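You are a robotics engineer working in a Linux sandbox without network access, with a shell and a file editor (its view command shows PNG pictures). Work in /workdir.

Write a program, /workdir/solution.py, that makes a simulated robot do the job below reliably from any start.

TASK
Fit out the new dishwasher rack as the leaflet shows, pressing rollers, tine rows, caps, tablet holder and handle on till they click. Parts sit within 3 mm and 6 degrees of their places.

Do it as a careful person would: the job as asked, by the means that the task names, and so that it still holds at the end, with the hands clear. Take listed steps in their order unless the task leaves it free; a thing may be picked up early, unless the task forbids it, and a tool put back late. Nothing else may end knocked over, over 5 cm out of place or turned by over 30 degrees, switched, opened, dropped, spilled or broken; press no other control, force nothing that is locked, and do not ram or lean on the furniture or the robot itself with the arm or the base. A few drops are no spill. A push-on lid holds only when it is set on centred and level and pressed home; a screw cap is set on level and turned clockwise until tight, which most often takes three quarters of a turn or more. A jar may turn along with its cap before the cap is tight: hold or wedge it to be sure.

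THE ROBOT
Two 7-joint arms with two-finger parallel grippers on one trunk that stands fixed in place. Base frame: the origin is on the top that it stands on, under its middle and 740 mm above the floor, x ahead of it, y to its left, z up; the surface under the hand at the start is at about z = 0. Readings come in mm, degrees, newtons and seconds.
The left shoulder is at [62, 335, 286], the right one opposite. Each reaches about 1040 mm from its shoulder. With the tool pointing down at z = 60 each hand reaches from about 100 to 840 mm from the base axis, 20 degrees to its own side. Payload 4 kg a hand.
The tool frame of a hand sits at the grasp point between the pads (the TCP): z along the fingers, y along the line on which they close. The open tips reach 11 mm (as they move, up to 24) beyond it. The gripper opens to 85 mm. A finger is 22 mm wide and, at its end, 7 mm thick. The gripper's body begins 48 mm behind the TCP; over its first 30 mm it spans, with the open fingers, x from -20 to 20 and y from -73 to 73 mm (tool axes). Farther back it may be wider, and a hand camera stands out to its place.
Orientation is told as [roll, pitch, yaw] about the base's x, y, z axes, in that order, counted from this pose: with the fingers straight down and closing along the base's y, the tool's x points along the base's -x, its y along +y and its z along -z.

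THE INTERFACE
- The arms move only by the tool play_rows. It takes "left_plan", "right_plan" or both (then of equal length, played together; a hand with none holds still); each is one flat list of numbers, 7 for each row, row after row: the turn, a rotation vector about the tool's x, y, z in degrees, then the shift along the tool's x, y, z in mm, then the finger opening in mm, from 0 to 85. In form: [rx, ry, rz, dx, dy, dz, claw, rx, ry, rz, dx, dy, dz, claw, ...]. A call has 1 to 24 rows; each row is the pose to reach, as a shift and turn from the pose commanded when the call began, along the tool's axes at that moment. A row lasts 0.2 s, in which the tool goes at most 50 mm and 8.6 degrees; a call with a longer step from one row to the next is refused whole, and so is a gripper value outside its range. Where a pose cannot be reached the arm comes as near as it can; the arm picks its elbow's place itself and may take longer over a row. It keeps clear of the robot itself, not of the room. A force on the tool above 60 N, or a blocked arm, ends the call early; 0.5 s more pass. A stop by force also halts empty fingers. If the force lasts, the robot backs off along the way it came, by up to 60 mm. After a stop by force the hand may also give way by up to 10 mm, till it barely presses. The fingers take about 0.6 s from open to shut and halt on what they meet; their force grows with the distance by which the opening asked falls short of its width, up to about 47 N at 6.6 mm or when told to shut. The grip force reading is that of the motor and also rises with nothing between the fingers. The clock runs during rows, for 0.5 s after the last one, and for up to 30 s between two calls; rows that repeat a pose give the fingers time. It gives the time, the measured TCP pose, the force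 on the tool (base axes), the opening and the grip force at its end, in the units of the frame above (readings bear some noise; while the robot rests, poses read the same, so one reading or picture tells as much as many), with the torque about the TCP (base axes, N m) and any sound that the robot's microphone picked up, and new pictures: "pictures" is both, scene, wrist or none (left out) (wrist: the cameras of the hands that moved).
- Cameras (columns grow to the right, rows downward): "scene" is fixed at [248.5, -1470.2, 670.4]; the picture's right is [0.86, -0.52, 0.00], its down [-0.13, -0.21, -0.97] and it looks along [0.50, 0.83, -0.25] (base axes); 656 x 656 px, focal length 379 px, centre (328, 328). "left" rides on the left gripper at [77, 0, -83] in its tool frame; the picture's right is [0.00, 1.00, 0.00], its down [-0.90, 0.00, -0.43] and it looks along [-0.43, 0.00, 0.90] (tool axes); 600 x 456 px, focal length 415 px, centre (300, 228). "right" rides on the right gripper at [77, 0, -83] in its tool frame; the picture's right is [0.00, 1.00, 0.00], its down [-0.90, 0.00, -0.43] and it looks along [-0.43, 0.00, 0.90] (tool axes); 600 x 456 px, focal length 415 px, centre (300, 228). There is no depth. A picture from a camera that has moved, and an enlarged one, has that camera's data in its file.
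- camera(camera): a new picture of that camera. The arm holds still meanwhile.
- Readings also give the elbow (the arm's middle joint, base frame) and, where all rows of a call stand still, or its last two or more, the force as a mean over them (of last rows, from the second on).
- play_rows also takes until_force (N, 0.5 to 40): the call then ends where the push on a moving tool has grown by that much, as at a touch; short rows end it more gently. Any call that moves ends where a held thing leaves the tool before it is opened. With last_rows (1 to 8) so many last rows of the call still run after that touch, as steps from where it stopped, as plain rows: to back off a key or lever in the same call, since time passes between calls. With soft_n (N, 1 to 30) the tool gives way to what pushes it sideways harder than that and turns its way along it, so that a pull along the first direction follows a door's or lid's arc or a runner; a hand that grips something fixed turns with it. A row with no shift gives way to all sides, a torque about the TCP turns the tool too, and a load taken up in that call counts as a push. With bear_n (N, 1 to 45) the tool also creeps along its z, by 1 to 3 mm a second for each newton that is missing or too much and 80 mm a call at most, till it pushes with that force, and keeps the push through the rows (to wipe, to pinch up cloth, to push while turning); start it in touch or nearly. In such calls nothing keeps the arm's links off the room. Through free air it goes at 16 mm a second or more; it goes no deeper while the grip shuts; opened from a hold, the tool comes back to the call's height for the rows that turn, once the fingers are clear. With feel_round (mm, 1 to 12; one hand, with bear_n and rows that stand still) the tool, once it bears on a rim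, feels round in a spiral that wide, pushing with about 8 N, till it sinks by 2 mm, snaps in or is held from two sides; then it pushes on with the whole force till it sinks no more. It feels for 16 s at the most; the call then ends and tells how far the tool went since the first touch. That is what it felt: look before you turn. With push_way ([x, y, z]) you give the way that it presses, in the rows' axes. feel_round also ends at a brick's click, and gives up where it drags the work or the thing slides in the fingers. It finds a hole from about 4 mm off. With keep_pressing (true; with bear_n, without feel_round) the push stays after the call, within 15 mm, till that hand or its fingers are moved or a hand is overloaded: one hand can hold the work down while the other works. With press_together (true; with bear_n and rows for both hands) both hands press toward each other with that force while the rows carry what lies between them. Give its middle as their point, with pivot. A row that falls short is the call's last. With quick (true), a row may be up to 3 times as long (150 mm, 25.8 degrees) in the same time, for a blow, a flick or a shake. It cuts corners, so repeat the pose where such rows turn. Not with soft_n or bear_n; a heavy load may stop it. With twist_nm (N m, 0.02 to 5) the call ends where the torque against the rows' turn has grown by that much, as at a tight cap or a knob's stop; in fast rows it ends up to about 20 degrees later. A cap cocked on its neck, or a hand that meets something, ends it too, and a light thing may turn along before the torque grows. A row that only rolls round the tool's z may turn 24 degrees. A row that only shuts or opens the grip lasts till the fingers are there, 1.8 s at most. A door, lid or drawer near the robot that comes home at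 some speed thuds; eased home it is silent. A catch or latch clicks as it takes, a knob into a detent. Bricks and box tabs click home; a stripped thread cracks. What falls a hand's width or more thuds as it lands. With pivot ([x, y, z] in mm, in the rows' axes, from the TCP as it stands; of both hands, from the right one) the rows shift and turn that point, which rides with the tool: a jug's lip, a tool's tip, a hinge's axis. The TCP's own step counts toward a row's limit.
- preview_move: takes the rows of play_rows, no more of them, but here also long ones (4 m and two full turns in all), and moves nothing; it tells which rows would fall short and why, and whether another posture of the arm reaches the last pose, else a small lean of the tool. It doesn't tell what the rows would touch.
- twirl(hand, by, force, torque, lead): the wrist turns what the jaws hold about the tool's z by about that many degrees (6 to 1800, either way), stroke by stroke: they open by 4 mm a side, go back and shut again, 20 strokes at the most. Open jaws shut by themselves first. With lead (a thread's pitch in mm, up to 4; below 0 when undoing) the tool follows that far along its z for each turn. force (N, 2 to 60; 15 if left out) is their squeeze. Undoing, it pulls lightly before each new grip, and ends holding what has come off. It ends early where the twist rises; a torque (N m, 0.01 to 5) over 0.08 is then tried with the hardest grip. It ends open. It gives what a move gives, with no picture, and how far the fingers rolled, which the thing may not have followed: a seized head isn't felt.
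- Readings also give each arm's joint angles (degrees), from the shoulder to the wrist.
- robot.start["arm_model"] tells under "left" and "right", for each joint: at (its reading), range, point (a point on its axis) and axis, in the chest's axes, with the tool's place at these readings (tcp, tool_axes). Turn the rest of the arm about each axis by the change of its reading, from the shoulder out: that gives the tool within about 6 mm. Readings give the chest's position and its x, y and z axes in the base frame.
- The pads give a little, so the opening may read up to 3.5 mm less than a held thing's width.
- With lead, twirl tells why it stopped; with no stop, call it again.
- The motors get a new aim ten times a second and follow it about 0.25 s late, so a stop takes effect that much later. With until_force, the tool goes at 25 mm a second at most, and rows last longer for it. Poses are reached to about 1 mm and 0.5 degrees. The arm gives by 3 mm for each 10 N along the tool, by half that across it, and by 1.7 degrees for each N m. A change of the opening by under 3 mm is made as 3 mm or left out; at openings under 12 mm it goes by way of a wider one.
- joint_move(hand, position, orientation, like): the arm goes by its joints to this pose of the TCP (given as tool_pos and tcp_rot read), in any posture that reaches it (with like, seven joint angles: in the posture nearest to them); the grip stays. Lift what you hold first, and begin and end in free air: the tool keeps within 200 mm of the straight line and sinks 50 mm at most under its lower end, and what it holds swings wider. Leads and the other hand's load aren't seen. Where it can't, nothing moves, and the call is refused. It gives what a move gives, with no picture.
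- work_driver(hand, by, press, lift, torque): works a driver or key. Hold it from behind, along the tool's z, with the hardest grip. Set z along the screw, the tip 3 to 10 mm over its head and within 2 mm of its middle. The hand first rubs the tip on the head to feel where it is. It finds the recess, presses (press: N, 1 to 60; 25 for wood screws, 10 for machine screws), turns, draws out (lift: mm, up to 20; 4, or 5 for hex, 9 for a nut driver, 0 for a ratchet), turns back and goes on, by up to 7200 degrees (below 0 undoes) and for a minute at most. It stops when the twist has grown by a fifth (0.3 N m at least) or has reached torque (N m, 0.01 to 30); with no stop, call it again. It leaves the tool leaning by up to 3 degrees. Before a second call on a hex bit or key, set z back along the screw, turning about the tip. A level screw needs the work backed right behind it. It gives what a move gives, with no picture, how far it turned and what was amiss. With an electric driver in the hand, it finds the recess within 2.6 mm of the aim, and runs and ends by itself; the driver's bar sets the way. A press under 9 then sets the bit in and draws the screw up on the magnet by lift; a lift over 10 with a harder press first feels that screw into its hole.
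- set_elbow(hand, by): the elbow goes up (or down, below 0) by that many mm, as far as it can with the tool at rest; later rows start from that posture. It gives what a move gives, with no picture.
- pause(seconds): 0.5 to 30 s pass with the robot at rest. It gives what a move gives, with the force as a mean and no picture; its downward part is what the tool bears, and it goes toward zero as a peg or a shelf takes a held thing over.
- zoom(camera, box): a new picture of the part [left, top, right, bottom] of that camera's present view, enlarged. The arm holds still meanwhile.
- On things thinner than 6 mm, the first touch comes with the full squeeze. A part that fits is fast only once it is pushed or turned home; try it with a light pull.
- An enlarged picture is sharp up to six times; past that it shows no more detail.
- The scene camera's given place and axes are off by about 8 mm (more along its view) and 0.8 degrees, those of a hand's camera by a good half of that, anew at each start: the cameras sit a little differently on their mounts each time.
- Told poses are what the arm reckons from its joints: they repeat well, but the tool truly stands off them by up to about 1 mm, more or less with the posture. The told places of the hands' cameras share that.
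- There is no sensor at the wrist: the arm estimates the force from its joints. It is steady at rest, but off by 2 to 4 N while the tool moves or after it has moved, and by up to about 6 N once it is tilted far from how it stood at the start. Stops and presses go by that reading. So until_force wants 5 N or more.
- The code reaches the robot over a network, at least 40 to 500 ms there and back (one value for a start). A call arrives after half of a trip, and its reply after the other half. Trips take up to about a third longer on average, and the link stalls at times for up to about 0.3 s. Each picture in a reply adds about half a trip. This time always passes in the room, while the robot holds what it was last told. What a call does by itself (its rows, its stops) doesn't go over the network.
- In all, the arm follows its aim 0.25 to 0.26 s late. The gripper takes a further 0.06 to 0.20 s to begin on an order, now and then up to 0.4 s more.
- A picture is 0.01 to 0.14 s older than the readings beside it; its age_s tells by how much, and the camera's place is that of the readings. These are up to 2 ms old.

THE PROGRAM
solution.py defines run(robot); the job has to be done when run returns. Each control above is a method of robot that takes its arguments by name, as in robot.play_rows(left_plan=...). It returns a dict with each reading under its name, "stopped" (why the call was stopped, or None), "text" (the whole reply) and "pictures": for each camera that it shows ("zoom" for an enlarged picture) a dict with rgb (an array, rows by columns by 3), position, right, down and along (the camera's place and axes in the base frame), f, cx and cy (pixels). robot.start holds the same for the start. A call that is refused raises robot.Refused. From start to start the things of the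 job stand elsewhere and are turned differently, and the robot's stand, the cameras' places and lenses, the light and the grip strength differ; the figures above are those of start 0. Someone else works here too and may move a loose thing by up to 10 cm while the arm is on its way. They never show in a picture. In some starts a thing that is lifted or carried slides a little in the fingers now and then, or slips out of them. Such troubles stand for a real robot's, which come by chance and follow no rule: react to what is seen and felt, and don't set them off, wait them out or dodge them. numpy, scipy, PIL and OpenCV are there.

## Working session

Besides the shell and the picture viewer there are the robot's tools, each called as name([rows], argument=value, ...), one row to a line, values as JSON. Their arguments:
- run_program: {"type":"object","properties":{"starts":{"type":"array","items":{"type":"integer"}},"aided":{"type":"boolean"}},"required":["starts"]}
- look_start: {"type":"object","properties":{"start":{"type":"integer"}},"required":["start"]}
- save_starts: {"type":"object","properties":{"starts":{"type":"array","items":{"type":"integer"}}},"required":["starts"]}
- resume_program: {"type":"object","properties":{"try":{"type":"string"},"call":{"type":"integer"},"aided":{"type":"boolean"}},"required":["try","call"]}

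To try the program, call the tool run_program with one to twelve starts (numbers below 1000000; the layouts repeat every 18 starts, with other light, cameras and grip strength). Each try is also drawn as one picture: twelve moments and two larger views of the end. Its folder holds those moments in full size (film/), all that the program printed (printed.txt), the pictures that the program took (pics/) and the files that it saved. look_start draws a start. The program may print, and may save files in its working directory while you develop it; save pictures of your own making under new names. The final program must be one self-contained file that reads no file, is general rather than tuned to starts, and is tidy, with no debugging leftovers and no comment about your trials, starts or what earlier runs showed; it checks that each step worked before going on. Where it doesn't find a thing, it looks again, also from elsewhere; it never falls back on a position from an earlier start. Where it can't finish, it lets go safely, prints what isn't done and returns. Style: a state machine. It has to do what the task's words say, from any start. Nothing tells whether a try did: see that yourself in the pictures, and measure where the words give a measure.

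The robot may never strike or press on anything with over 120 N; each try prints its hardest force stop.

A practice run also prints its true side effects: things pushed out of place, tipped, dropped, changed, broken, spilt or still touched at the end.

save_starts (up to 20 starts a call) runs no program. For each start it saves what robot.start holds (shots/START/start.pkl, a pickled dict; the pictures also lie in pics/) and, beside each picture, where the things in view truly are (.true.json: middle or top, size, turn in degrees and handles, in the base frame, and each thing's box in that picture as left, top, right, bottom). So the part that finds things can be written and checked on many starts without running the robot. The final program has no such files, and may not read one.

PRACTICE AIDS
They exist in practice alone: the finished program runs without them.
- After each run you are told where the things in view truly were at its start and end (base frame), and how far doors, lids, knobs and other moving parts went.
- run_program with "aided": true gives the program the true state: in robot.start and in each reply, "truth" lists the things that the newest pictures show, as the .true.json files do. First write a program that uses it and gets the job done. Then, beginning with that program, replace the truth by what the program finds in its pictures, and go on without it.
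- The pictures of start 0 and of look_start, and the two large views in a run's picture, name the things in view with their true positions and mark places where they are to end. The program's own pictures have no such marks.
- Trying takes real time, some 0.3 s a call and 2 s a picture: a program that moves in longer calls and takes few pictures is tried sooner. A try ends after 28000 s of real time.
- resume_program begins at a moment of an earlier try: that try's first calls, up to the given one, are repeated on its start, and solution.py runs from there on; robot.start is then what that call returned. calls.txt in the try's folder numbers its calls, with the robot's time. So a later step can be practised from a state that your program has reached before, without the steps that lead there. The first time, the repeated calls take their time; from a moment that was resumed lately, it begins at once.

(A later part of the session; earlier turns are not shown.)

```bash
cd /workdir && grep -n -B22 "roller clip: it did not go" runs/044_start118/log.txt | cut -c1-200; grep -n -B12 "fingers met something" runs/044_start11[37]/log.txt | cut -c18-220
```

```text
193-      fit follow rack sup 0.80 n511 d[-0.2  0.2  0.2  0.1 -0.1 -0. ] at[500.8 337.7  44.2] 
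194-== align  #119 t=275 cpu=50
195-    #120 play {'until_force': 7.0} n=18 p[347.3 265.7  42.9] F[-1.8 -1.7  0.6] w68.1/43 
196-    #121 camera
197-      fit held roller clip sup 0.76 n162 d[-0.4  0.6 -0.2 -0.1 -1.8 -0.1] at[-2.9  0.6  6.3] 
198-      fit follow rack sup 0.76 n127 d[-0.2  0.2  0.7  0.2 -0.1  0.1] at[500.5 337.8  44.7] 
199-== press_on  #121 t=280 cpu=50
200-    #122 play  n=2 p[346.1 265.9  38.4] F[-0.6 -1.4  0.9] w68.1/43 
201-    #123 play  n=2 p[346.2 265.8  38.6] F[-0.5 -1.4  0.9] w68.1/43 
202-    #124 play  n=2 p[347.2 266.9  38.6] F[ 1.  -1.3 -1. ] w68.1/43 
203-    #125 play {'until_force': 7.0} n=12 p[346.5 266.5  33.9] F[ 0.2 -1.4  0. ] w68.1/42 {'stopped': "stopped in row 6 (left hand): the force on the tool changed by as much as was asked; the comman
204-    #126 play  n=2 p[346.7 266.3  33.7] F[-0.8 -1.4  4.9] w68.1/43 
205-    #127 play  n=2 p[346.4 266.   33.4] F[-2.6 -1.  13.2] w68.1/44 
206-    #128 play  n=2 p[346.4 266.   33.4] F[-3.1 -2.4 14.2] w68.1/43 
207-    #129 play  n=2 p[346.6 265.9  32.1] F[ 1.5 -1.4 -1.5] w68.1/43 
208-== judge  #129 t=290 cpu=50
209-    #130 camera
210-      fit held roller clip sup 0.73 n162 d[-0.2  0.6 -0.3 -0.  -1.1 -0. ] at[-3.   0.6  6.2] 
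211-      fit follow rack sup 0.72 n120 d[-0.  -0.4  0.5  0.1 -0.1 -0. ] at[500.5 337.5  44.5] 
212-   off goal j [-0.1  0.2  6.7 -0.9  0.2  0.1] 
213-== retry  #130 t=290 cpu=50
214-    #131 play  n=11 p[346.6 265.9 126.1] F[ 1.  -0.5 -0.8] w68.1/43 
215:>>> roller clip: it did not go on its seat
/log.txt-1889-    #1108 join  n=0 p[491.2 159.8 128.3] F[-0.8 -2.6 -1.1] w85.0/0 
/log.txt-1890-    #1109 join  n=0 p[477.9 129.8 120.5] F[-0.6 -0.5 -2. ] w85.0/0 
/log.txt-1891-    #1110 play {'until_force': 7.0} n=8 p[478.2 130.   86.5] F[-1.7 -1.1 -0.1] w85.0/0 
/log.txt-1892-    #1111 camera
/log.txt-1893-      fit grasp prong cap sup 0.93 n40 d[ 0.1  0.  -0.   0.3  0.4  0.3] at[473.9 133.8   6.7] 
/log.txt-1894-    #1112 play  n=1 p[478.3 130.   86.8] F[-1.8 -1.1 -0.1] w18.4/0 
/log.txt-1895-    #1113 play {'until_force': 7.0} n=8 p[478.  129.9  52.6] F[ 1.3 -1.3 -1.5] w18.4/0 
/log.txt-1896-    #1114 play {'until_force': 7.0} n=8 p[478.7 130.4  30.8] F[ 0.8 -1.9 -0.3] w18.4/0 {'stopped': "stopped in row 8 (left hand): the force on the tool changed by as much as was asked; the 
/log.txt-1897-    #1115 play  n=1 p[478.8 130.3  30.8] F[ 0.8 -1.8 -1.1] w18.4/0 
/log.txt-1898-    #1116 play  n=5 p[478.7 130.2  55.6] F[ 0.9 -1.6 -1.5] w18.4/0 
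/log.txt-1899-    #1117 play  n=3 p[479.1 129.8  91.3] F[-0.2 -1.1 -1. ] w18.4/0 
/log.txt-1900-    #1118 play  n=1 p[478.5 130.1  90.8] F[ 0.  -3.8 -1.4] w85.0/0 
/log.txt:1901:>>> prong cap: the fingers met something

/log.txt-1855-    #1070 join  n=0 p[188.3 221.  141.3] F[-1.4  0.2  0.7] w85.2/0 
/log.txt-1856-    #1071 join  n=0 p[281.3 187.7 127.7] F[-3.8 -2.1  2.9] w85.2/0 
/log.txt-1857-    #1072 play {'until_force': 7.0} n=9 p[281.1 187.8  90.4] F[-1.8 -1.3  0.9] w85.2/0 
/log.txt-1858-    #1073 camera
/log.txt-1859-      fit grasp prong cap sup 0.93 n41 d[ 0.1 -0.5 -0.  -0.5  0.1 -0.3] at[279.3 175.8  10.8] 
/log.txt-1860-    #1074 play  n=1 p[281.2 186.7  90.3] F[-2.2 -0.9  2.1] w22.1/0 
/log.txt-1861-    #1075 play {'until_force': 7.0} n=9 p[281.7 187.6  55.3] F[-3.6 -2.1  2.5] w22.1/0 
/log.txt-1862-    #1076 play {'until_force': 7.0} n=8 p[281.7 187.9  53. ] F[-2.1 -2.3  1.4] w22.1/0 {'stopped': "stopped in row 3 (left hand): the force on the tool changed by as much as was asked; the 
/log.txt-1863-    #1077 play  n=1 p[281.4 188.   53.2] F[-4.2 -2.3  1.8] w22.1/0 
/log.txt-1864-    #1078 play  n=5 p[282.4 188.   78.4] F[-1.6 -0.6  1.7] w22.1/0 
/log.txt-1865-    #1079 play  n=3 p[281.3 187.8 113.1] F[-1.3 -1.8  1.4] w22.1/0 
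/log.txt-1866-    #1080 play  n=1 p[281.3 187.9 112.9] F[-1.3 -1.5  1.3] w84.8/0 
/log.txt:1867:>>> prong cap: the fingers met something
```

```bash
cd /workdir && ls && cat build.sh && wc -l src/* && ls runs | tail -20
```

```text
__pycache__
build.sh
data
dev
pics
runs
shots
solution.py
src
start0
#!/bin/bash
cd /workdir
if [ "$1" = final ]; then cat src/*.py > solution.py; else cat src/*.py dev/debug.py > solution.py; [ -n "$1" ] && echo "$1" >> solution.py; fi
python3 -m py_compile solution.py && wc -l solution.py
   267 src/10_geometry.py
   213 src/20_models.py
   326 src/30_vision.py
    74 src/35_finding.py
   152 src/38_kinds.py
   236 src/40_scene.py
   145 src/50_arm.py
   265 src/60_planning.py
   136 src/70_hand.py
   467 src/80_job.py
  2281 total
040_start102
041_start102
042_start102
043_start101
044_start112
044_start113
044_start114
044_start115
044_start116
044_start117
044_start118
044_start119
044_start120
044_start121
044_start122
044_start123
045_start121
046_start121
047_start121
048_start118
```

```bash
cd /workdir && cat src/10_geometry.py src/20_models.py
```

```text
"""Fits out a dishwasher rack with the left arm, as a state machine.

The hand camera finds the rack and the parts by matching their outlines to models of them. A grasp
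planner turns each part upright, sets it on its pegs and presses it home, in the leaflet's order.
Lengths are in mm, angles in degrees, forces in N; a pose is a 4 x 4 matrix.
"""
import copy
import functools
import itertools
import math

import cv2
import numpy as np
from scipy.ndimage import maximum_filter1d
from scipy.spatial.transform import Rotation

X, Y, Z = np.eye(3)


# ---------------------------------------------------------------- geometry

def unit(v):
    v = np.asarray(v, float)
    return v / np.maximum(np.linalg.norm(v, axis=-1, keepdims=True), 1e-9)


def norm(v):
    return float(np.linalg.norm(v))


def turn(axis, degrees=None):
    """The rotation about an axis; without an angle, the axis is a rotation vector in radians."""
    v = np.asarray(axis, float) if degrees is None else unit(axis) * math.radians(degrees)
    return cv2.Rodrigues(v)[0]


def turn_vector(rotation):
    return Rotation.from_matrix(rotation).as_rotvec()


def angle_between(a, b):
    return math.degrees(math.acos(np.clip(unit(a) @ unit(b), -1, 1)))


def turn_onto(a, b):
    """The shortest rotation that takes direction a to direction b."""
    axis = np.cross(a, b)
    if norm(axis) < 1e-6:
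        axis = frame_along(a)[:, 0]
    return turn(axis, angle_between(a, b))


def frame_along(axis):
    z = unit(axis)
    x = unit(np.cross(Y if abs(z[1]) < 0.9 else Z, z))
    return np.column_stack([x, np.cross(z, x), z])


def pose(position=(0, 0, 0), rotation=None):
    m = np.eye(4)
    m[:3, 3] = position
    if rotation is not None:
        m[:3, :3] = rotation
    return m


def inverse(m):
    return pose(-m[:3, :3].T @ m[:3, 3], m[:3, :3].T)


def apply(m, points):
    return np.asarray(points, float) @ m[:3, :3].T + m[:3, 3]


def placed(poses, points):
    """The points as each of many poses puts them."""
    return points @ poses[:, :3, :3].transpose(0, 2, 1).astype(np.float32) + poses[:, None, :3, 3].astype(np.float32)


def shifted(m, by):
    return pose(by) @ m


def nudged(m, step):
    """A pose after a shift and a turn about its own origin, both along the outer frame's axes."""
    return pose(m[:3, 3] + step[:3], turn(step[3:]) @ m[:3, :3])


def difference(a, b):
    """The step that takes pose b to pose a."""
    return np.r_[a[:3, 3] - b[:3, 3], turn_vector(a[:3, :3] @ b[:3, :3].T)]


def apart(a, b):
    """The distance and the angle between two poses."""
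    step = difference(a, b)
    return norm(step[:3]), math.degrees(norm(step[3:]))


def heading(v):
    return math.degrees(math.atan2(v[1], v[0]))


def spaced(low, high, spacing, least=1):
    n = max(least, round((high - low) / spacing))
    return low + (np.arange(n) + 0.5) * (high - low) / n


class Shape:
    """A rigid thing made of boxes and turned pieces, with points along each edge that a camera may see."""

    def __init__(self, colour, spacing=2.0):
        self.colour, self.spacing = colour, spacing
        self.solids, self.steps, self.edges, self.marks, self.dots = [], [], [], [], []

    def add_solid(self, is_round, centre, axes, half):
        self.solids.append((is_round, centre, axes, half))
        self.steps.append(1.5 * self.spacing)

    def add_edge(self, points, tangent, face_a, face_b, radius=0.0, side=0.0):
        rows = np.zeros((len(points), 15))
        rows[:, 0:3], rows[:, 3:6], rows[:, 6:9], rows[:, 9:12] = points, tangent, face_a, face_b
        rows[:, 12:] = radius, side, len(self.solids) - 1
        self.edges.append(rows)

    def box(self, centre, size, bevel=0.0, axes=np.eye(3), corner=None):
        """A box; its edges are rounded by bevel, those along its z by corner."""
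        centre, half = np.asarray(centre, float), np.asarray(size, float) / 2
        corner = bevel if corner is None else corner
        self.add_solid(False, centre, axes, half)
        for k in range(3):
            i, j = (k + 1) % 3, (k + 2) % 3
            radius, inset = (corner, bevel) if k == 2 else (bevel, corner)
            along = spaced(inset - half[k], half[k] - inset, self.spacing)
            for si, sj in itertools.product((-1, 1), repeat=2):
                a, b = si * axes[:, i], sj * axes[:, j]
                middle = centre + a * (half[i] - radius) + b * (half[j] - radius)
                self.add_edge(middle + along[:, None] * axes[:, k], axes[:, k], a, b, radius)

    def circle(self, centre, axis, radius, face_a=(0, 1), face_b=(0, 1)):
        """A round edge; its faces' normals are given by their radial and axial parts."""
        axes = frame_along(axis)
        a = spaced(0, 2 * math.pi, self.spacing / radius, 12)
        out = np.outer(np.cos(a), axes[:, 0]) + np.outer(np.sin(a), axes[:, 1])
        faces = [f[0] * out + f[1] * axes[:, 2] for f in (face_a, face_b)]
        self.add_edge(np.asarray(centre) + radius * out, np.cross(axes[:, 2], out), *faces)

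    def rod(self, start, end, radius):
        start, end = np.asarray(start, float), np.asarray(end, float)
        length, axis = norm(end - start), unit(end - start)
        self.add_solid(True, (start + end) / 2, frame_along(axis), np.array([radius, radius, length / 2]))
        self.flanks(start, axis, 0, length, radius)

    def flanks(self, start, axis, low, high, radius):
        points = start + spaced(low, high, self.spacing, 3)[:, None] * axis
        for side in (-1, 1):
            self.add_edge(points, axis, 0, 0, radius, side)

    def post(self, foot, radius, height, chamfer=0.0, axis=Z, foot_chamfer=0.0):
        """A cylinder, with a chamfer at its head and at its foot."""
        foot = np.asarray(foot, float)
        self.add_solid(True, foot + axis * height / 2, frame_along(axis), np.array([radius, radius, height / 2]))
        self.flanks(foot, axis, foot_chamfer, height - chamfer, radius)
        for end, way, cut in ((foot, -axis, foot_chamfer), (foot + axis * height, axis, chamfer)):
            if cut:
                self.circle(end - way * cut, way, radius, (1, 0), (0.7071, 0.7071))
                self.circle(end, way, radius - cut, (0.7071, 0.7071), (0, 1))
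            else:
                self.circle(end, way, radius, (1, 0), (0, 1))

    def mark(self, centre, normal, radius, is_hole):
        """A patch that tells one end of the thing from the other: a hole looks uneven, a closed face does not."""
        self.marks.append((np.asarray(centre, float), np.asarray(normal, float), radius, is_hole))

    def dot(self, centre, normal, radius):
        """A bright disc on a dark face."""
        self.dots.append(len(self.solids))
        self.add_solid(True, np.asarray(centre, float), frame_along(normal), np.array([radius, radius, 0.2]))
        self.circle(centre, normal, radius, (0.01, 1), (0.01, -1))

    def finish(self, blocks=None, shell=None):
        """Ends the building. Other shapes may stand for this one: blocks as an obstacle, and shell in hiding things."""
        table = np.vstack(self.edges)
        self.point, self.tangent, self.face_a, self.face_b = (table[:, k:k + 3] for k in (0, 3, 6, 9))
        self.radius, self.side, self.piece = table[:, 12], table[:, 13], table[:, 14].astype(int)
        self.round, self.centre, self.axes, self.half = (np.array(v) for v in zip(*self.solids))
        self.skin = np.vstack([self.surface(k) for k in range(len(self.solids))])
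        self.corners = np.array([self.hull(k) for k in range(len(self.solids))])
        self.blocks = self.corners if blocks is None else blocks.finish().corners
        self.shell = self if shell is None else shell.finish()
        self.middle, self.size = (self.skin.min(0) + self.skin.max(0)) / 2, np.ptp(self.skin, axis=0)
        self.reach = np.linalg.norm(self.skin - self.middle, axis=1).max()
        return self

    def hull(self, k):
        """Thirty-two points that span one piece."""
        a = spaced(0, 2 * math.pi, math.pi / 8)
        ring = np.column_stack([np.cos(a), np.sin(a)])
        ring = ring if self.round[k] else np.sign(ring)
        points = np.vstack([np.column_stack([ring, np.full(16, z)]) for z in (-1, 1)])
        return (points * self.half[k]) @ self.axes[k].T + self.centre[k]

    def surface(self, k):
        """Points all over one piece."""
        half, step = self.half[k], self.steps[k]
        ticks = [np.linspace(-h, h, max(2, round(2 * h / step) + 1)) for h in half]
        if self.round[k]:
            a = spaced(0, 2 * math.pi, step / half[0], 6)
            ring = np.column_stack([np.cos(a), np.sin(a), 0 * a]) * half[0]
            points = [ring + z * Z for z in ticks[2]]
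            points += [ring * r / half[0] + z * Z for r in np.arange(half[0] - step, 0, -step) for z in ticks[2][[0, -1]]]
            points = np.vstack(points)
        else:
            points = np.stack(np.meshgrid(*ticks), -1).reshape(-1, 3)
            points = points[(np.abs(points) > half - 1e-6).any(1)]
        return points @ self.axes[k].T + self.centre[k]

    def distance(self, points):
        """How far points lie outside the shape; below zero inside."""
        local = np.abs((points[None] - self.centre[:, None]) @ self.axes)
        local[self.round, :, 0] = np.hypot(local[self.round, :, 0], local[self.round, :, 1])
        local[self.round, :, 1] = -1e3
        over = local - self.half[:, None]
        return (np.linalg.norm(np.maximum(over, 0), axis=2) + np.minimum(over.max(2), 0)).min(0)

    def room(self, points, most):
        """The distances of an array of points, as far as they are less than most."""
        near = (np.abs(points - self.middle) < self.size / 2 + most).all(-1)
        room = np.full(near.shape, float(most))
        room[near] = np.minimum(self.distance(points[near]), most)
        return room

    def entries(self, eye, points, shrink=0.0):
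        """Where the rays from the eye enter each piece, with 1 at the points and infinity for a miss."""
        o = ((eye - self.centre)[:, None] @ self.axes).astype(np.float32)
        d = (points - eye).astype(np.float32)[None] @ self.axes.astype(np.float32)
        d[np.abs(d) < 1e-6] = 1e-6
        half = (self.half[:, None] - shrink).astype(np.float32)
        middle, wide = -o / d, np.abs(half / d)
        near, far = middle - wide, middle + wide
        if self.round.any():
            ro, rd = o[self.round], d[self.round]
            a = rd[..., 0] ** 2 + rd[..., 1] ** 2
            middle = -(ro[..., 0] * rd[..., 0] + ro[..., 1] * rd[..., 1]) / a
            miss = (ro[..., 0] + middle * rd[..., 0]) ** 2 + (ro[..., 1] + middle * rd[..., 1]) ** 2
            wide = (half[self.round][..., 0] ** 2 - miss) / a
            wide = np.sign(wide) * np.sqrt(np.abs(wide))
            near[self.round, :, 0], far[self.round, :, 0] = middle - wide, middle + wide
        near = np.maximum(np.maximum(near[..., 0], near[..., 1]), near[..., 2])
        far = np.minimum(np.minimum(far[..., 0], far[..., 1]), far[..., 2])
        return np.where((near < far) & (far > 0), near, np.inf)

    def edge_points(self, eye, which=slice(None)):
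        """The edge points as seen from the eye: places, outward directions, on a silhouette, on a crease."""
        point, tangent, radius = self.point[which], self.tangent[which], self.radius[which]
        face_a, face_b, side = self.face_a[which], self.face_b[which], self.side[which]
        ray = eye - point
        across = ray - (ray * tangent).sum(1)[:, None] * tangent
        sine = np.minimum(radius / np.maximum(np.linalg.norm(across, axis=1), 1e-6), 1)[:, None]
        across = unit(across)
        out, between = np.cross(tangent, across), unit(face_a + face_b)
        out *= np.where(side != 0, side, np.where((out * between).sum(1) < 0, -1, 1))[:, None]
        sees_a, sees_b = (ray * face_a).sum(1) > radius, (ray * face_b).sum(1) > radius
        silhouette = (sees_a != sees_b) | (side != 0)
        crease = sees_a & sees_b & (radius < 1.3)
        offset = np.where(silhouette[:, None], np.sqrt(1 - sine ** 2) * out + sine * across, between)
        return point + radius[:, None] * offset, out, silhouette, crease


# ---------------------------------------------------------------- what the things look like

ROLLER_PEGS = [(x, y, 10) for x in (-152, 152) for y in (-66, 66)]
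ROW_PLACES = [(-45, y, 10) for y in (-66, -22, 22, 66)]
PRONG_TOPS = [(-122 + 34 * k, 104, 88) for k in range(6)]
CUP_PEG, POCKET, HANDLE_PLACE = (92, -62, 10), (92, 36, 10), (0, -105, 52)
TRAY_SIZE, TRAY_FLOOR, TRAY_RIM, TRAY_WALL = np.array([248.0, 308.0]), 4.0, 12.7, 4.0
LEAFLET_SIZE, LEAFLET_LEAN = (410.0, 294.0), 26.0
BENCH_AXES = turn(Z, 45)
ALONG, ACROSS = BENCH_AXES[:, 0], BENCH_AXES[:, 1]
BENCH_LOW, BENCH_HIGH, BACK_WALL = np.array([0.0, -350.0]), np.array([1300.0, 330.0]), 430.0


def rack_shape():
    s = Shape("grey", 4.0)
    for x in (-107, 17):
        s.box((x, 0, 4.9), (13.7, 208, 9.8))
        for _, y, z in ROW_PLACES:
            s.post((x, y, z), 4, 9, 1)
    for x, y, z in ROLLER_PEGS:
        inner, outer = (126, 160) if x > 0 else (-113.8, -160)
        s.box(((inner + outer) / 2, y, 5), (abs(outer - inner), 14, 10))
        s.post((x, y, z), 4, 10, 1)
    s.box((93, 0, 5), (66, 208, 10))
    s.post(CUP_PEG, 5, 8, 1)
    s.box((0, -105, 48), (90, 14, 8))
    for side in (-1, 1):
        s.box((POCKET[0] + side * 30.85, POCKET[1], 14), (3.2, 108.4, 8))
        s.box((POCKET[0], POCKET[1] + side * 52.6, 14), (58.5, 3.2, 8))
        s.post(np.add(HANDLE_PLACE, side * 34 * X), 4, 9, 1)
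        s.rod((-126, side * 104, 48), (126, side * 104, 48), 2.1)
        s.rod((side * 132, -98, 48), (side * 132, 98, 48), 2.1)
    for x, y, z in PRONG_TOPS:
        s.post((x, y, 48), 3, z - 48, 0.8)
    for y in (-88, -44, 0, 44, 88):
        s.rod((-122, y, 5.6), (60, y, 5.6), 1.7)
    for x in (-77.6, -44.6, -11.6, 45.2):
        s.rod((x, -96, 5.6), (x, 96, 5.6), 1.7)
    blocks = copy.deepcopy(s)
    for side in (-1, 1):
        blocks.box((0, side * 101, 25), (266, 10, 50))
        blocks.box((side * 128.5, 0, 25), (11, 210, 50))
    return s.finish(blocks)


def tray_shape():
    s = Shape("green", 8.0)
    s.box((0, 0, TRAY_RIM / 2), (*TRAY_SIZE, TRAY_RIM), 2.5, corner=11)
    blocks = Shape("green", 40.0)
    blocks.box((0, 0, TRAY_FLOOR / 2), (*TRAY_SIZE, TRAY_FLOOR))
    for side in (-1, 1):
        x, y = side * (TRAY_SIZE - TRAY_WALL) / 2
        blocks.box((x, 0, TRAY_RIM / 2), (TRAY_WALL, TRAY_SIZE[1], TRAY_RIM))
        blocks.box((0, y, TRAY_RIM / 2), (TRAY_SIZE[0], TRAY_WALL, TRAY_RIM))
    return s.finish(blocks)


def leaflet_shape():
    """The board, which leans back from its foot along the x axis, toward y."""
    s = Shape("white", 12.0)
    axes = turn(X, -LEAFLET_LEAN)
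    s.box(axes @ (0, 1.5, LEAFLET_SIZE[1] / 2), (LEAFLET_SIZE[0], 3, LEAFLET_SIZE[1]), axes=axes)
    blocks = Shape("white", 60.0)
    for _, y, z in spaced(0, LEAFLET_SIZE[1] + 10, 15)[:, None] * axes[:, 2]:
        blocks.box((0, y + 52, z / 2), (LEAFLET_SIZE[0] + 10, 120, z))
    return s.finish(blocks)


def robot_feet_shape():
    s = Shape("white", 12.0)
    s.post((60, 330, 0), 50, 340)
    s.post((60, -330, 0), 50, 340)
    s.post((0, 0, 0), 70, 170)
    return s.finish()


def roller_shape():
    s = Shape("black", 1.5)
    s.post((0, 0, 7), 8.5, 26, 2)
    for side in (-1, 1):
        s.post((-7, side * 22, 12), 12, 14, 0.8, X, 0.8)
        s.box((0, side * 10, 13.5), (7, 6, 9))
        for face in (-X, X):
            s.dot(7.4 * face + (0, side * 22, 12), face, 4.3)
    return s.finish()


def row_shape():
    s = Shape("white", 2.0)
    s.box((0, 0, 6.5), (112, 14, 13), 0.8)
    s.box((0, 0, 23.25), (26, 12, 24.5), 1.2)
    for side in (-1, 1):
        s.post((side * 62, 0, 0), 8.5, 15, 2)
        for x, z in ((26, 13), (44, 13), (62, 14.9)):
            s.post((side * x, 0, z), 2.25, 52 - z, 0.7)
    return s.finish()


def cap_shape():
    s = Shape("red", 1.5)
    s.post((0, 0, 0), 7, 19, 2)
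    s.mark((0, 0, 0), -Z, 3.9, True)
    s.mark((0, 0, 19), Z, 3.9, False)
    return s.finish()


def cup_shape():
    s = Shape("orange", 2.0)
    s.post((0, 0, 0), 19, 27.7)
    s.circle((0, 0, 27.7), Z, 15.6)
    for out in (X, Y, -X, -Y):
        s.mark(14.5 * out + 27.7 * Z, Z, 3.2, True)
        s.mark(14.5 * out, -Z, 3.2, False)
    return s.finish()


def basket_shape():
    s = Shape("blue", 3.0)
    s.box((0, 0, 31), (56, 100, 62), 1.3, corner=4)
    s.mark((0, 0, 62), Z, 26.5, True)
    s.mark((0, 0, 0), -Z, 26.5, False)
    shell = Shape("blue", 12.0)
    shell.box((0, 0, 2), (56, 100, 4))
    for side in (-1, 1):
        s.add_edge((side * 25, 0, 62) + spaced(-44, 44, 3)[:, None] * Y, Y, Z, Z)
        s.add_edge((0, side * 47, 62) + spaced(-22, 22, 3)[:, None] * X, X, Z, Z)
        shell.box((side * 26.5, 0, 31), (3, 100, 62))
        shell.box((0, side * 48.5, 31), (56, 3, 62))
    return s.finish(shell=shell)


def divider_shape():
    s = Shape("yellow", 3.0)
    s.box((0, 0, 27.5), (3, 91, 55), 0.5)
    s.box((0, 0, 27.5), (47, 3, 55), 0.5)
    s.post((0, 0, 53), 8, 29, 2)
    return s.finish()


def handle_shape():
    s = Shape("teal", 2.0)
    s.box((0, 0, 10), (56, 14, 20), 1.2)
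    for side in (-1, 1):
        s.post((side * 34, 0, 0), 8.5, 22, 2)
        s.mark((side * 34, 0, 0), -Z, 5.0, True)
        s.mark((side * 34, 0, 22), Z, 5.0, False)
    return s.finish()


OPEN, PAD_WIDTH, PAD_LENGTH, PAD_THICKNESS = 85.0, 22.0, 37.5, 7.3


def finger_tip(gap):
    """How far the fingers reach beyond the TCP: they swing forward as they close."""
    return math.sqrt(57.5 ** 2 - (gap / 2 - 5.6) ** 2) - 34.0


@functools.cache
def finger_shape(gap):
    """The fingers in the tool frame: the pads first, then what backs them, then their links."""
    s = Shape("black", 2.0)
    tip, inside = finger_tip(gap), gap / 2

    def link(side, start, end, width, thickness):
        start, end = np.array([0, side * start[0], start[1]]), np.array([0, side * end[0], end[1]])
        along = unit(end - start)
        s.box((start + end) / 2, (width, thickness, norm(end - start)), axes=np.column_stack([X, np.cross(along, X), along]))

    for side in (-1, 1):
        s.box((0, side * (inside + PAD_THICKNESS / 2), tip - PAD_LENGTH / 2), (PAD_WIDTH, PAD_THICKNESS, PAD_LENGTH))
    for side in (-1, 1):
        link(side, (inside + 5.5, tip - 7.5), (inside + 11, tip - 13.5), 14, 5)
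        link(side, (inside + 9.5, tip - 12), (inside + 9.5, tip - 40), 15, 7)
    s.spacing = 7.0
    for side in (-1, 1):
        link(side, (inside + 3, tip - 46), (inside + 31, tip - 47), 28, 15)
        link(side, (inside + 24, tip - 45), (59, -78 - 0.15 * gap), 28, 14)
        link(side, (inside + 8, tip - 41), (13, -82), 38, 12)
    return s.finish()


@functools.cache
def finger_points(gap):
    """Points on the fingers that stand for them in a test for room, the tips first, and the slack round each."""
    shape = finger_shape(gap)
    slack = np.where(np.arange(len(shape.skin)) < sum(len(shape.surface(k)) for k in range(6)), 0.0, 1.5)
    order = [k for k in np.argsort(-shape.skin[:, 2]) if shape.skin[k, 2] > -85]
    return shape.skin[order].astype(np.float32), slack[order].astype(np.float32)


def finger_corners(gap, pieces=None):
    return finger_shape(gap).corners[:pieces, ::4].reshape(-1, 3).astype(np.float32)


def palm_shape():
    """The rest of the hand: the gripper's body, the camera on its stalk, the block opposite, and the wrist."""
    s = Shape("black", 9.0)
    s.box((0, 0, -76), (42, 56, 56))
    s.box((0, 0, -87), (42, 130, 36))
    s.box((82.5, 0, -94.5), (26, 26, 26), axes=turn(Y, -25.5))
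    s.rod((75, 0, -102), (36, 0, -120), 6)
    s.box((-41, 0, -100), (26, 34, 36))
    s.spacing = 13.0
    s.box((55, 0, -148), (46, 60, 24))
    s.rod((0, 0, -98), (0, 0, -150), 39)
    s.rod((0, 0, -150), (0, 0, -330), 47)
    return s.finish()


RACK, TRAY, LEAFLET, ROBOT_FEET = rack_shape(), tray_shape(), leaflet_shape(), robot_feet_shape()
PALM_POINTS = palm_shape().skin.astype(np.float32)
```

```bash
cd /workdir && cat src/30_vision.py src/35_finding.py
```

```text
# ---------------------------------------------------------------- seeing

def ramp(v, low, high):
    return np.clip((v - low) / (high - low), 0, 1)


# For each colour: the ranges of log(red / green), log(green / blue) and brightness, each with soft ends.
ANY = (-999, -998, 998, 999)
COLOURS = {
    "grey": ((-0.14, -0.07, 0.06, 0.11), (-0.25, -0.15, 0.03, 0.10), (30, 60, 998, 999)),
    "white": ((-0.13, -0.06, 0.06, 0.10), (-0.12, -0.05, 0.07, 0.13), (70, 125, 998, 999)),
    "black": ((-0.14, -0.08, 0.08, 0.13), (-0.28, -0.19, 0.07, 0.11), (-2, -1, 90, 170)),
    "red": ((0.22, 0.42, 9, 10), (-0.3, -0.15, 0.19, 0.28), ANY),
    "orange": ((0.22, 0.36, 0.95, 1.1), (0.18, 0.30, 9, 10), ANY),
    "yellow": ((-0.15, -0.03, 0.24, 0.34), (0.32, 0.48, 9, 10), ANY),
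    "teal": ((-9, -8, -0.40, -0.27), (-0.2, -0.08, 0.12, 0.2), ANY),
    "blue": (ANY, (-9, -8, -0.28, -0.14), ANY),
    "green": ((-0.42, -0.32, -0.06, 0.0), (0.02, 0.08, 0.3, 0.4), ANY),
    "wood": ((0.02, 0.06, 0.32, 0.40), (0.06, 0.10, 0.42, 0.50), (60, 90, 998, 999)),
}
WOOD = np.array([172.0, 147.0, 118.0])


def likeness(rgb, colour):
    """From 0 to 1, how well each pixel suits a colour. Black may take on a tint from its surroundings."""
    red, green, blue = np.moveaxis(np.log(np.maximum(rgb, 0) + (40 if colour == "black" else 8)), -1, 0)
    suits = 1.0
    for value, (a, b, c, d) in zip((red - green, green - blue, rgb.mean(-1)), COLOURS[colour]):
        suits = suits * np.minimum(ramp(value, a, b), ramp(value, d, c))
    return suits


def on_bench(points):
    local = (points @ BENCH_AXES)[..., :2]
    return ((local > BENCH_LOW) & (local < BENCH_HIGH)).all(-1)


def silhouette(hulls, size):
    """A picture, from 0 to 1, of convex pieces that are given by their pixels."""
    canvas = np.zeros((size[1], size[0]), np.uint8)
    for hull in np.round(np.clip(hulls, -2e4, 2e4) * 16).astype(np.int32):
        cv2.fillConvexPoly(canvas, cv2.convexHull(hull), 1, cv2.LINE_8, 4)
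    return canvas.astype(np.float32)


def match_outline(evidence, stencil, blur):
    """At each place, how well the evidence fills the stencil and ends at its border: 1 is best."""
    kernel = stencil - cv2.GaussianBlur(stencil, (0, 0), blur)
    return cv2.matchTemplate(evidence, kernel / (kernel * stencil).sum(), cv2.TM_CCORR)


def hidden_from(eye, points, things):
    """Which points lie behind any of the things, each of which is a shape and its pose."""
    hidden, rays, grow = np.zeros(len(points), bool), unit(points - eye), 0.8
    for shape, place in things:
        back, middle = inverse(place), apply(place, shape.middle) - eye
        near = ~hidden & (np.linalg.norm(np.cross(rays, middle), axis=1) < shape.reach + grow)
        if near.any():
            hidden[near] = shape.shell.entries(apply(back, eye), apply(back, points[near]), -grow).min(0) < 1
    return hidden


def disc(radius):
    return cv2.getStructuringElement(cv2.MORPH_ELLIPSE, (2 * round(radius) + 1,) * 2)


class Camera:
    """The hand camera: its pose in the tool frame as told and as measured, its lens's scale and its colour cast."""

    def __init__(self, mount):
        self.told, self.mount = mount, mount
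        self.lens, self.cast = 1.0, np.ones(3, np.float32)

    def balance(self, views):
        """Takes the colour cast from the bench's wood."""
        pixels = np.vstack([view.rgb[::4, ::4].reshape(-1, 3) for view in views])
        cast = np.median(pixels[likeness(pixels, "wood") > 0.5], 0) / WOOD
        self.cast = (cast / cast.mean()).astype(np.float32)


def picture_pose(picture):
    axes = np.column_stack([picture["right"], picture["down"], picture["along"]])
    return pose(picture["position"], Rotation.from_matrix(axes).as_matrix())


class View:
    """One picture, with the pose of the tool that it was taken from, and the fingers and their load in front."""

    def __init__(self, picture, camera, gap, held=None):
        self.camera = camera
        self.told = self.tool = picture_pose(picture) @ inverse(camera.told)
        self.rgb = cv2.GaussianBlur(picture["rgb"].astype(np.float32), (0, 0), 0.7)
        self.focal, self.centre = picture["f"], np.array([picture["cx"], picture["cy"]]) - 0.5
        self.size = np.array(self.rgb.shape[1::-1])
        self.foreground = [Body("fingers", finger_shape(round(gap)), np.eye(4), in_hand=True)] + ([held] if held else [])

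    @property
    def f(self):
        return self.focal * self.camera.lens

    def eye(self):
        return self.tool @ self.camera.mount

    def place(self, body):
        return self.tool @ body.pose if body.in_hand else body.pose

    def project(self, points):
        local = apply(inverse(self.eye()), points)
        depth = np.maximum(local[..., 2], 1.0)
        return local[..., :2] / depth[..., None] * self.f + self.centre, depth

    def inside(self, pixels, border=2):
        return ((pixels > border) & (pixels < self.size - 1 - border)).all(-1)

    def rays(self, pixels):
        flat = (np.asarray(pixels, float) - self.centre) / self.f
        return np.concatenate([flat, np.ones_like(flat[..., :1])], -1) @ self.eye()[:3, :3].T

    def on_level(self, pixels, height):
        """Where the rays through these pixels meet a level plane."""
        rays, origin = self.rays(pixels), self.eye()[:3, 3]
        return origin + rays * ((height - origin[2]) / np.minimum(rays[..., 2:], -1e-3))

    def colours(self, pixels):
        """The colours, freed of the cast, at a 2-d array of pixels."""
        found = cv2.remap(self.rgb, pixels.astype(np.float32), None, cv2.INTER_LINEAR, borderMode=cv2.BORDER_REPLICATE)
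        return found / self.camera.cast

    def suits(self, colour):
        return likeness(self.rgb / self.camera.cast, colour).astype(np.float32)

    def covered(self, bodies, grow=0.0):
        """The pixels that the bodies take up, and those within so many pixels of them."""
        hulls = [self.project(apply(self.place(body), body.shape.corners)) for body in bodies]
        mask = silhouette([h for pixels, depth in hulls for h in pixels[depth.max(1) > 1]] or np.zeros((0, 1, 2)), self.size)
        return cv2.dilate(mask, disc(grow)) > 0

    def spill(self, body, other):
        """Where a body reaches beyond another and the fingers: the areas, in square mm, of its own colour and of the rest."""
        scale = self.f / self.project(apply(self.place(other), other.shape.middle))[1]
        suits = self.suits(body.shape.colour)[self.covered([body]) & ~self.covered([other, self.foreground[0]], 0.7 * scale)]
        return suits.sum() / scale ** 2, (1 - suits).sum() / scale ** 2

    def hidden(self, points, bodies):
        return hidden_from(self.eye()[:3, 3], points, [(body.shape, self.place(body)) for body in bodies])

    def shows(self, body, others):
        """The share of a body that lies in the picture with nothing before it."""
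        points = apply(self.place(body), body.shape.skin[::max(1, len(body.shape.skin) // 60)])
        others = [other for other in [*others, *self.foreground] if other is not body]
        return (self.inside(self.project(points)[0]) & ~self.hidden(points, others)).mean()

    def unevenness(self, body, mark, others):
        """How uneven the light is within a mark on a body, or None if the view does not show the mark."""
        centre, normal, radius, _ = mark
        place, ticks = self.place(body), np.linspace(-1, 1, 13)
        grid = np.array([(a, b, 1) for a in ticks for b in ticks if a * a + b * b < 1.1])
        points = apply(place, centre + radius * grid[:, :2] @ frame_along(normal)[:, :2].T)
        pixels = self.project(points)[0]
        clear = self.inside(pixels) & ~self.hidden(points, [*others, *self.foreground])
        if clear.mean() < 0.7 or unit(self.eye()[:3, 3] - apply(place, centre)) @ place[:3, :3] @ normal < 0.3:
            return None
        light = self.colours(pixels[None, clear]).sum(-1)[0]
        return (light - grid[clear] @ np.linalg.lstsq(grid[clear], light, rcond=None)[0]).std() / (light.mean() + 30)


def merit(body, views, others):
    """How well a fitted pose suits the views: by the outline, the creases, and holes and closed faces where they belong."""
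    found = {True: [], False: []}
    for view, mark in itertools.product(views, body.shape.marks):
        value = view.unevenness(body, mark, others)
        found[mark[3]] += [] if value is None else [value]
    holes, faces = (np.mean(found[is_hole] or [0.08]) for is_hole in (True, False))
    return body.support * min(body.seen / 15, 1) + 0.25 * body.creases + float(np.clip(holes - faces, -0.2, 0.2))


class Body:
    """A shape at a pose, in the base frame or in the hand. A fit holds it near its anchor, by its spread."""

    def __init__(self, kind, shape, where, spread=None, in_hand=False):
        self.kind, self.shape, self.in_hand = kind, shape, in_hand
        self.support, self.creases, self.seen = 0.0, 0.0, 0
        self.is_sure, self.is_turned, self.setbacks, self.seat = False, False, 0, None
        self.expect(where, spread)

    def expect(self, where, spread):
        self.pose = self.anchor = where
        self.spread = None if spread is None else np.r_[spread[:3], np.radians(spread[3:])]

    def middle(self):
        return apply(self.pose, self.shape.middle)

    def skin(self):
        return apply(self.pose, self.shape.skin)

    def distance(self, points):
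        return self.shape.distance(apply(inverse(self.pose), points))


class Outline:
    """The edge points of a body that a view shows, and the picture's edges on the lines across them."""

    def __init__(self, view, body, others, reach):
        self.view, self.body, shape, place = view, body, body.shape, view.place(body)
        eye = apply(inverse(place), view.eye()[:3, 3])
        local, out, rim, crease = shape.edge_points(eye)
        ray = unit(local - eye)
        dotted = np.isin(shape.piece, shape.dots)
        shown = (rim | crease) & (np.abs((ray * shape.tangent).sum(1)) < 0.95) & ~(dotted & ((ray * shape.face_a).sum(1) > -0.3))
        index = np.flatnonzero(shown & view.inside(view.project(apply(place, local))[0], 4))
        entries = shape.entries(eye, local[index], 0.15)
        entries[shape.piece[index], np.arange(len(index))] = np.inf
        index = index[entries.min(0) > 1]
        index = index[~view.hidden(apply(place, local[index]), [b for b in others if b is not body])]
        self.index, self.points = index, apply(place, local[index])
        beside = local[index] + (0.6 + 0.45 * shape.radius[index] * (shape.side[index] == 0))[:, None] * out[index]
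        self.dotted = dotted[index]
        self.outer = rim[index] & np.isinf(shape.entries(eye, beside).min(0)) | self.dotted
        self.pixels, depth = view.project(self.points)
        self.scale = view.f / depth
        along, outward = (view.project(apply(place, local[index] + 0.1 * v[index]))[0] - self.pixels
                          for v in (shape.tangent, out))
        self.normal = unit(along[:, ::-1] * [1, -1])
        self.normal *= np.where((self.normal * outward).sum(1) < 0, -1, 1)[:, None]
        self.pull = (self.normal @ view.eye()[:3, :2].T
                     - ((self.pixels - view.centre) * self.normal).sum(1)[:, None] / view.f * view.eye()[:3, 2])
        self.pull *= self.scale[:, None]
        if len(index):
            self.search(reach)

    def search(self, reach):
        """Finds the likeliest edges on each line: their offsets in pixels and their weights."""
        half = int(min(reach * np.median(self.scale), 90)) + 6
        line = self.pixels[:, None] + np.arange(-half, half + 1)[:, None] * self.normal[:, None]
        aside = 1.3 * self.normal[:, None, ::-1] * [1, -1]
        colour = sum(self.view.colours(line + k * aside) for k in (-1, 0, 1)) / 3
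        level = np.sqrt(colour + 6)
        slope = np.zeros(colour.shape[:2])
        slope[:, 1:-1] = np.linalg.norm(level[:, 2:] - level[:, :-2], axis=2)
        own = np.where(self.dotted[:, None], ramp(colour.mean(2), 55, 110), likeness(colour, self.body.shape.colour))
        inner, beyond = np.maximum(np.roll(own, 2, 1), np.roll(own, 3, 1)), np.roll(own, -2, 1)
        fitting = np.where(self.outer[:, None], (0.15 + 0.85 * inner) * (1 - 0.65 * beyond), 0.02 + 0.5 * inner * beyond)
        before, after = np.roll(slope, 1, 1), np.roll(slope, -1, 1)
        weight = slope ** 2 / (slope ** 2 + 0.3) * fitting * (slope >= before) * (slope > after)
        weight[:, :2] = weight[:, -2:] = 0
        weight *= self.view.inside(line, 1)
        offset = np.arange(-half, half + 1) + 0.5 * (after - before) / np.maximum(2 * slope - before - after, 1e-3)
        best = np.argsort(-weight, 1)[:, :5]
        self.offset, self.weight = np.take_along_axis(offset, best, 1), np.take_along_axis(weight, best, 1)

    def motion(self, centre, axes=np.eye(3)):
        """How far each point moves along its line for a step about this centre, along these axes."""
        return np.hstack([self.pull @ axes, np.cross(self.points - centre, self.pull) @ axes])

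    def match(self, moved, width):
        """For points moved by so many pixels: the offset of the edge that each is drawn to, and how firmly."""
        width = np.maximum(width * self.scale, 0.8)
        share = self.weight * np.exp(-0.5 * ((self.offset - moved[:, None]) / width[:, None]) ** 2)
        total = share.sum(1)
        return (share * self.offset).sum(1) / (total + 1e-9), total / (total + 0.15) / np.maximum(width, 0.2 * self.scale) ** 2, total

    def backing(self, moved):
        """For each point of the outer outline, from 0 to 1, how plainly an edge lies there."""
        options = [np.minimum(self.match(moved + swell, 0.35)[2][self.outer] / 0.4, 1) for swell in (-0.5, 0, 0.5)]
        return max(options, key=np.sum)

    def creases(self, moved):
        """The same for each point of the edges within the outline."""
        return np.minimum(self.match(moved, 0.35)[2][~self.outer] / 0.25, 1)


def fit(views, bodies, others=(), reaches=(3.0, 1.2, 0.6), calibrate=False):
    """Moves the bodies till their outlines lie on the pictures' edges, and notes the support that each has.

    Blur may swell or shrink a whole outline a little, which the fit allows for. With calibrate, the camera's
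    mount and lens and the small errors of the arm at each view are found along with the bodies.
    """
    camera = views[0].camera
    mount, size = 6 * len(bodies), 6 * len(bodies) + (7 + 6 * len(views) if calibrate else 0)
    for reach in reaches:
        lines = []
        for v, view in enumerate(views):
            for b, body in enumerate(bodies):
                line = Outline(view, body, [*bodies, *others, *view.foreground], reach)
                if len(line.index) < 6:
                    continue
                rows, eye = np.zeros((len(line.index), size)), view.eye()
                axes = view.tool[:3, :3] if body.in_hand else np.eye(3)
                rows[:, 6 * b:6 * b + 6] = line.motion(view.place(body)[:3, 3], axes)
                if calibrate:
                    rows[:, mount:mount + 6] = -line.motion(eye[:3, 3], view.tool[:3, :3])
                    rows[:, mount + 6 * v + 6:mount + 6 * v + 12] = -line.motion(view.tool[:3, 3])
                    rows[:, -1] = ((line.pixels - view.centre) * line.normal).sum(1)
                lines.append((line, rows))
        priors = [(difference(body.anchor, body.pose), body.spread) for body in bodies]
        if calibrate:
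            priors.append((difference(camera.told, camera.mount), MOUNT_SPREAD))
            priors += [(difference(view.told, view.tool), ARM_SPREAD) for view in views]
            priors.append(([1 - camera.lens], [LENS_SPREAD]))
        home, firmness = np.concatenate([p[0] for p in priors]), np.concatenate([p[1] for p in priors]) ** -2.0
        step = np.zeros(size)
        for width in reach * np.array([0.6, 0.6, 0.45, 0.45, 0.3, 0.3, 0.2, 0.2]):
            normal, right = np.diag(firmness), firmness * home
            for line, rows in lines:
                target, firm, _ = line.match(rows @ step, width)
                firm = firm * min(1.0, 120 / len(firm))
                swell = firm * line.outer / math.sqrt((firm * line.outer).sum() + SWELL_SPREAD ** -2)
                normal = normal + rows.T @ (rows * firm[:, None]) - np.outer(swell @ rows, swell @ rows)
                right = right + rows.T @ (firm * target) - (swell @ rows) * (swell @ target)
            step = np.linalg.solve(normal, right)
        for b, body in enumerate(bodies):
            body.pose = nudged(body.pose, step[6 * b:6 * b + 6])
            outer, inner = (np.concatenate([np.zeros(3)] + [measure(line, rows @ step) for line, rows in lines if line.body is body])
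                            for measure in (Outline.backing, Outline.creases))
            body.support, body.creases, body.seen = float(outer.mean()), float(inner.mean()), len(outer) - 3
        if calibrate:
            camera.mount, camera.lens = nudged(camera.mount, step[mount:mount + 6]), camera.lens + step[-1]
            for v, view in enumerate(views):
                view.tool = nudged(view.tool, step[mount + 6 * v + 6:mount + 6 * v + 12])


LENS_SPREAD, SWELL_SPREAD = 0.01, 0.4
MOUNT_SPREAD = np.r_[4.0, 4.0, 7.0, np.radians([0.6, 0.6, 0.6])]
ARM_SPREAD = np.r_[0.4, 0.4, 0.4, np.radians([0.06, 0.06, 0.06])]


# ---------------------------------------------------------------- finding the large things

MAP_CELL = 2.5
STANDING = np.array([20, 20, 0.4, 0.15, 0.15, 8])


def standing(where):
    """The nearest pose that stands flat on the bench."""
    return pose(where[:3, 3] * [1, 1, 0], turn(Z, heading(where[:3, 0])))


def bench_map(views, colour, height, others):
    """How well each spot of the bench, as the views show it at this height, suits a colour; other things do not count."""
    ticks = [np.arange(low - 250, high + 250, MAP_CELL) for low, high in zip(BENCH_LOW, BENCH_HIGH)]
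    spots = np.stack([*np.meshgrid(*ticks), np.full((len(ticks[1]), len(ticks[0])), height)], -1) @ BENCH_AXES.T
    total, count = 0.0, 0.3
    for view in views:
        pixels = view.project(spots)[0].astype(np.float32)
        clear = (~view.covered(view.foreground, 4)).astype(np.float32)
        total = total + cv2.remap(view.suits(colour) * clear * ~view.covered(others, 4), pixels, None, cv2.INTER_LINEAR)
        count = count + cv2.remap(clear, pixels, None, cv2.INTER_LINEAR)
    return (total / count).astype(np.float32), spots


def likely_places(views, colour, height, footprint, yaws, blur, most, others=()):
    """The poses on the bench at which a footprint, given as convex pieces, matches the views best."""
    evidence, spots = bench_map(views, colour, height, others)
    half = int((np.linalg.norm(footprint[..., :2], axis=-1).max() + 3 * blur) / MAP_CELL)
    evidence = cv2.copyMakeBorder(evidence, *[half] * 4, cv2.BORDER_CONSTANT)
    peaks = []
    for yaw in yaws:
        stencil = silhouette((footprint @ turn(Z, yaw).T)[..., :2] / MAP_CELL + half, (2 * half + 1,) * 2)
        score = match_outline(evidence, stencil, blur / MAP_CELL) * on_bench(spots)
        for _ in range(2):
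            _, best, _, (column, row) = cv2.minMaxLoc(score)
            peaks.append((best, pose(spots[row, column] * [1, 1, 0], BENCH_AXES @ turn(Z, yaw))))
            cv2.circle(score, (column, row), half, 0, -1)
    places = []
    for _, where in sorted(peaks, key=lambda peak: -peak[0]):
        if len(places) < most and all(apart(where, other) > (80, 0) or apart(where, other)[1] > 30 for other in places):
            places.append(where)
    return places


def fitted(name, shape, places, views, others=(), reaches=(10, 4, 1.5)):
    """A body at each of these places after a fit, the best supported first."""
    bodies = [Body(name, shape, where, STANDING) for where in places]
    for body in bodies:
        fit(views, [body], others, reaches)
    return sorted(bodies, key=lambda body: -body.support)


def find_rack(views, others=(), yaws=range(0, 360, 4)):
    low = RACK.corners[RACK.corners[..., 2].max(1) < 21]
    places = likely_places(views, "grey", 8.0, low, yaws, 9.0, 4)
    return fitted("rack", RACK, places, views, others, (6, 3, 1.5))[0]


def find_trays(views):
    places = likely_places(views, "green", TRAY_RIM, TRAY.corners, range(-90, 90, 3), 15.0, 4)
    trays = []
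    for tray in fitted("tray", TRAY, places, views):
        if tray.support > 0.5 and all(apart(tray.pose, other.pose)[0] > 200 for other in trays):
            trays.append(tray)
    return trays


def find_leaflet(views, rack):
    """The views show little more than its foot, so the map places it only roughly."""
    places = likely_places(views, "white", 15.0, LEAFLET.corners * [1.05, 1, 1], range(-30, 31, 3), 20.0, 2, [rack])
    places = [where @ pose(back * Y, turn(Z, yaw)) for where in places for back in (0, 20, 40) for yaw in (-9, 0, 9)]
    return fitted("leaflet", LEAFLET, places, views, [rack], (25, 12, 4))[0]
```

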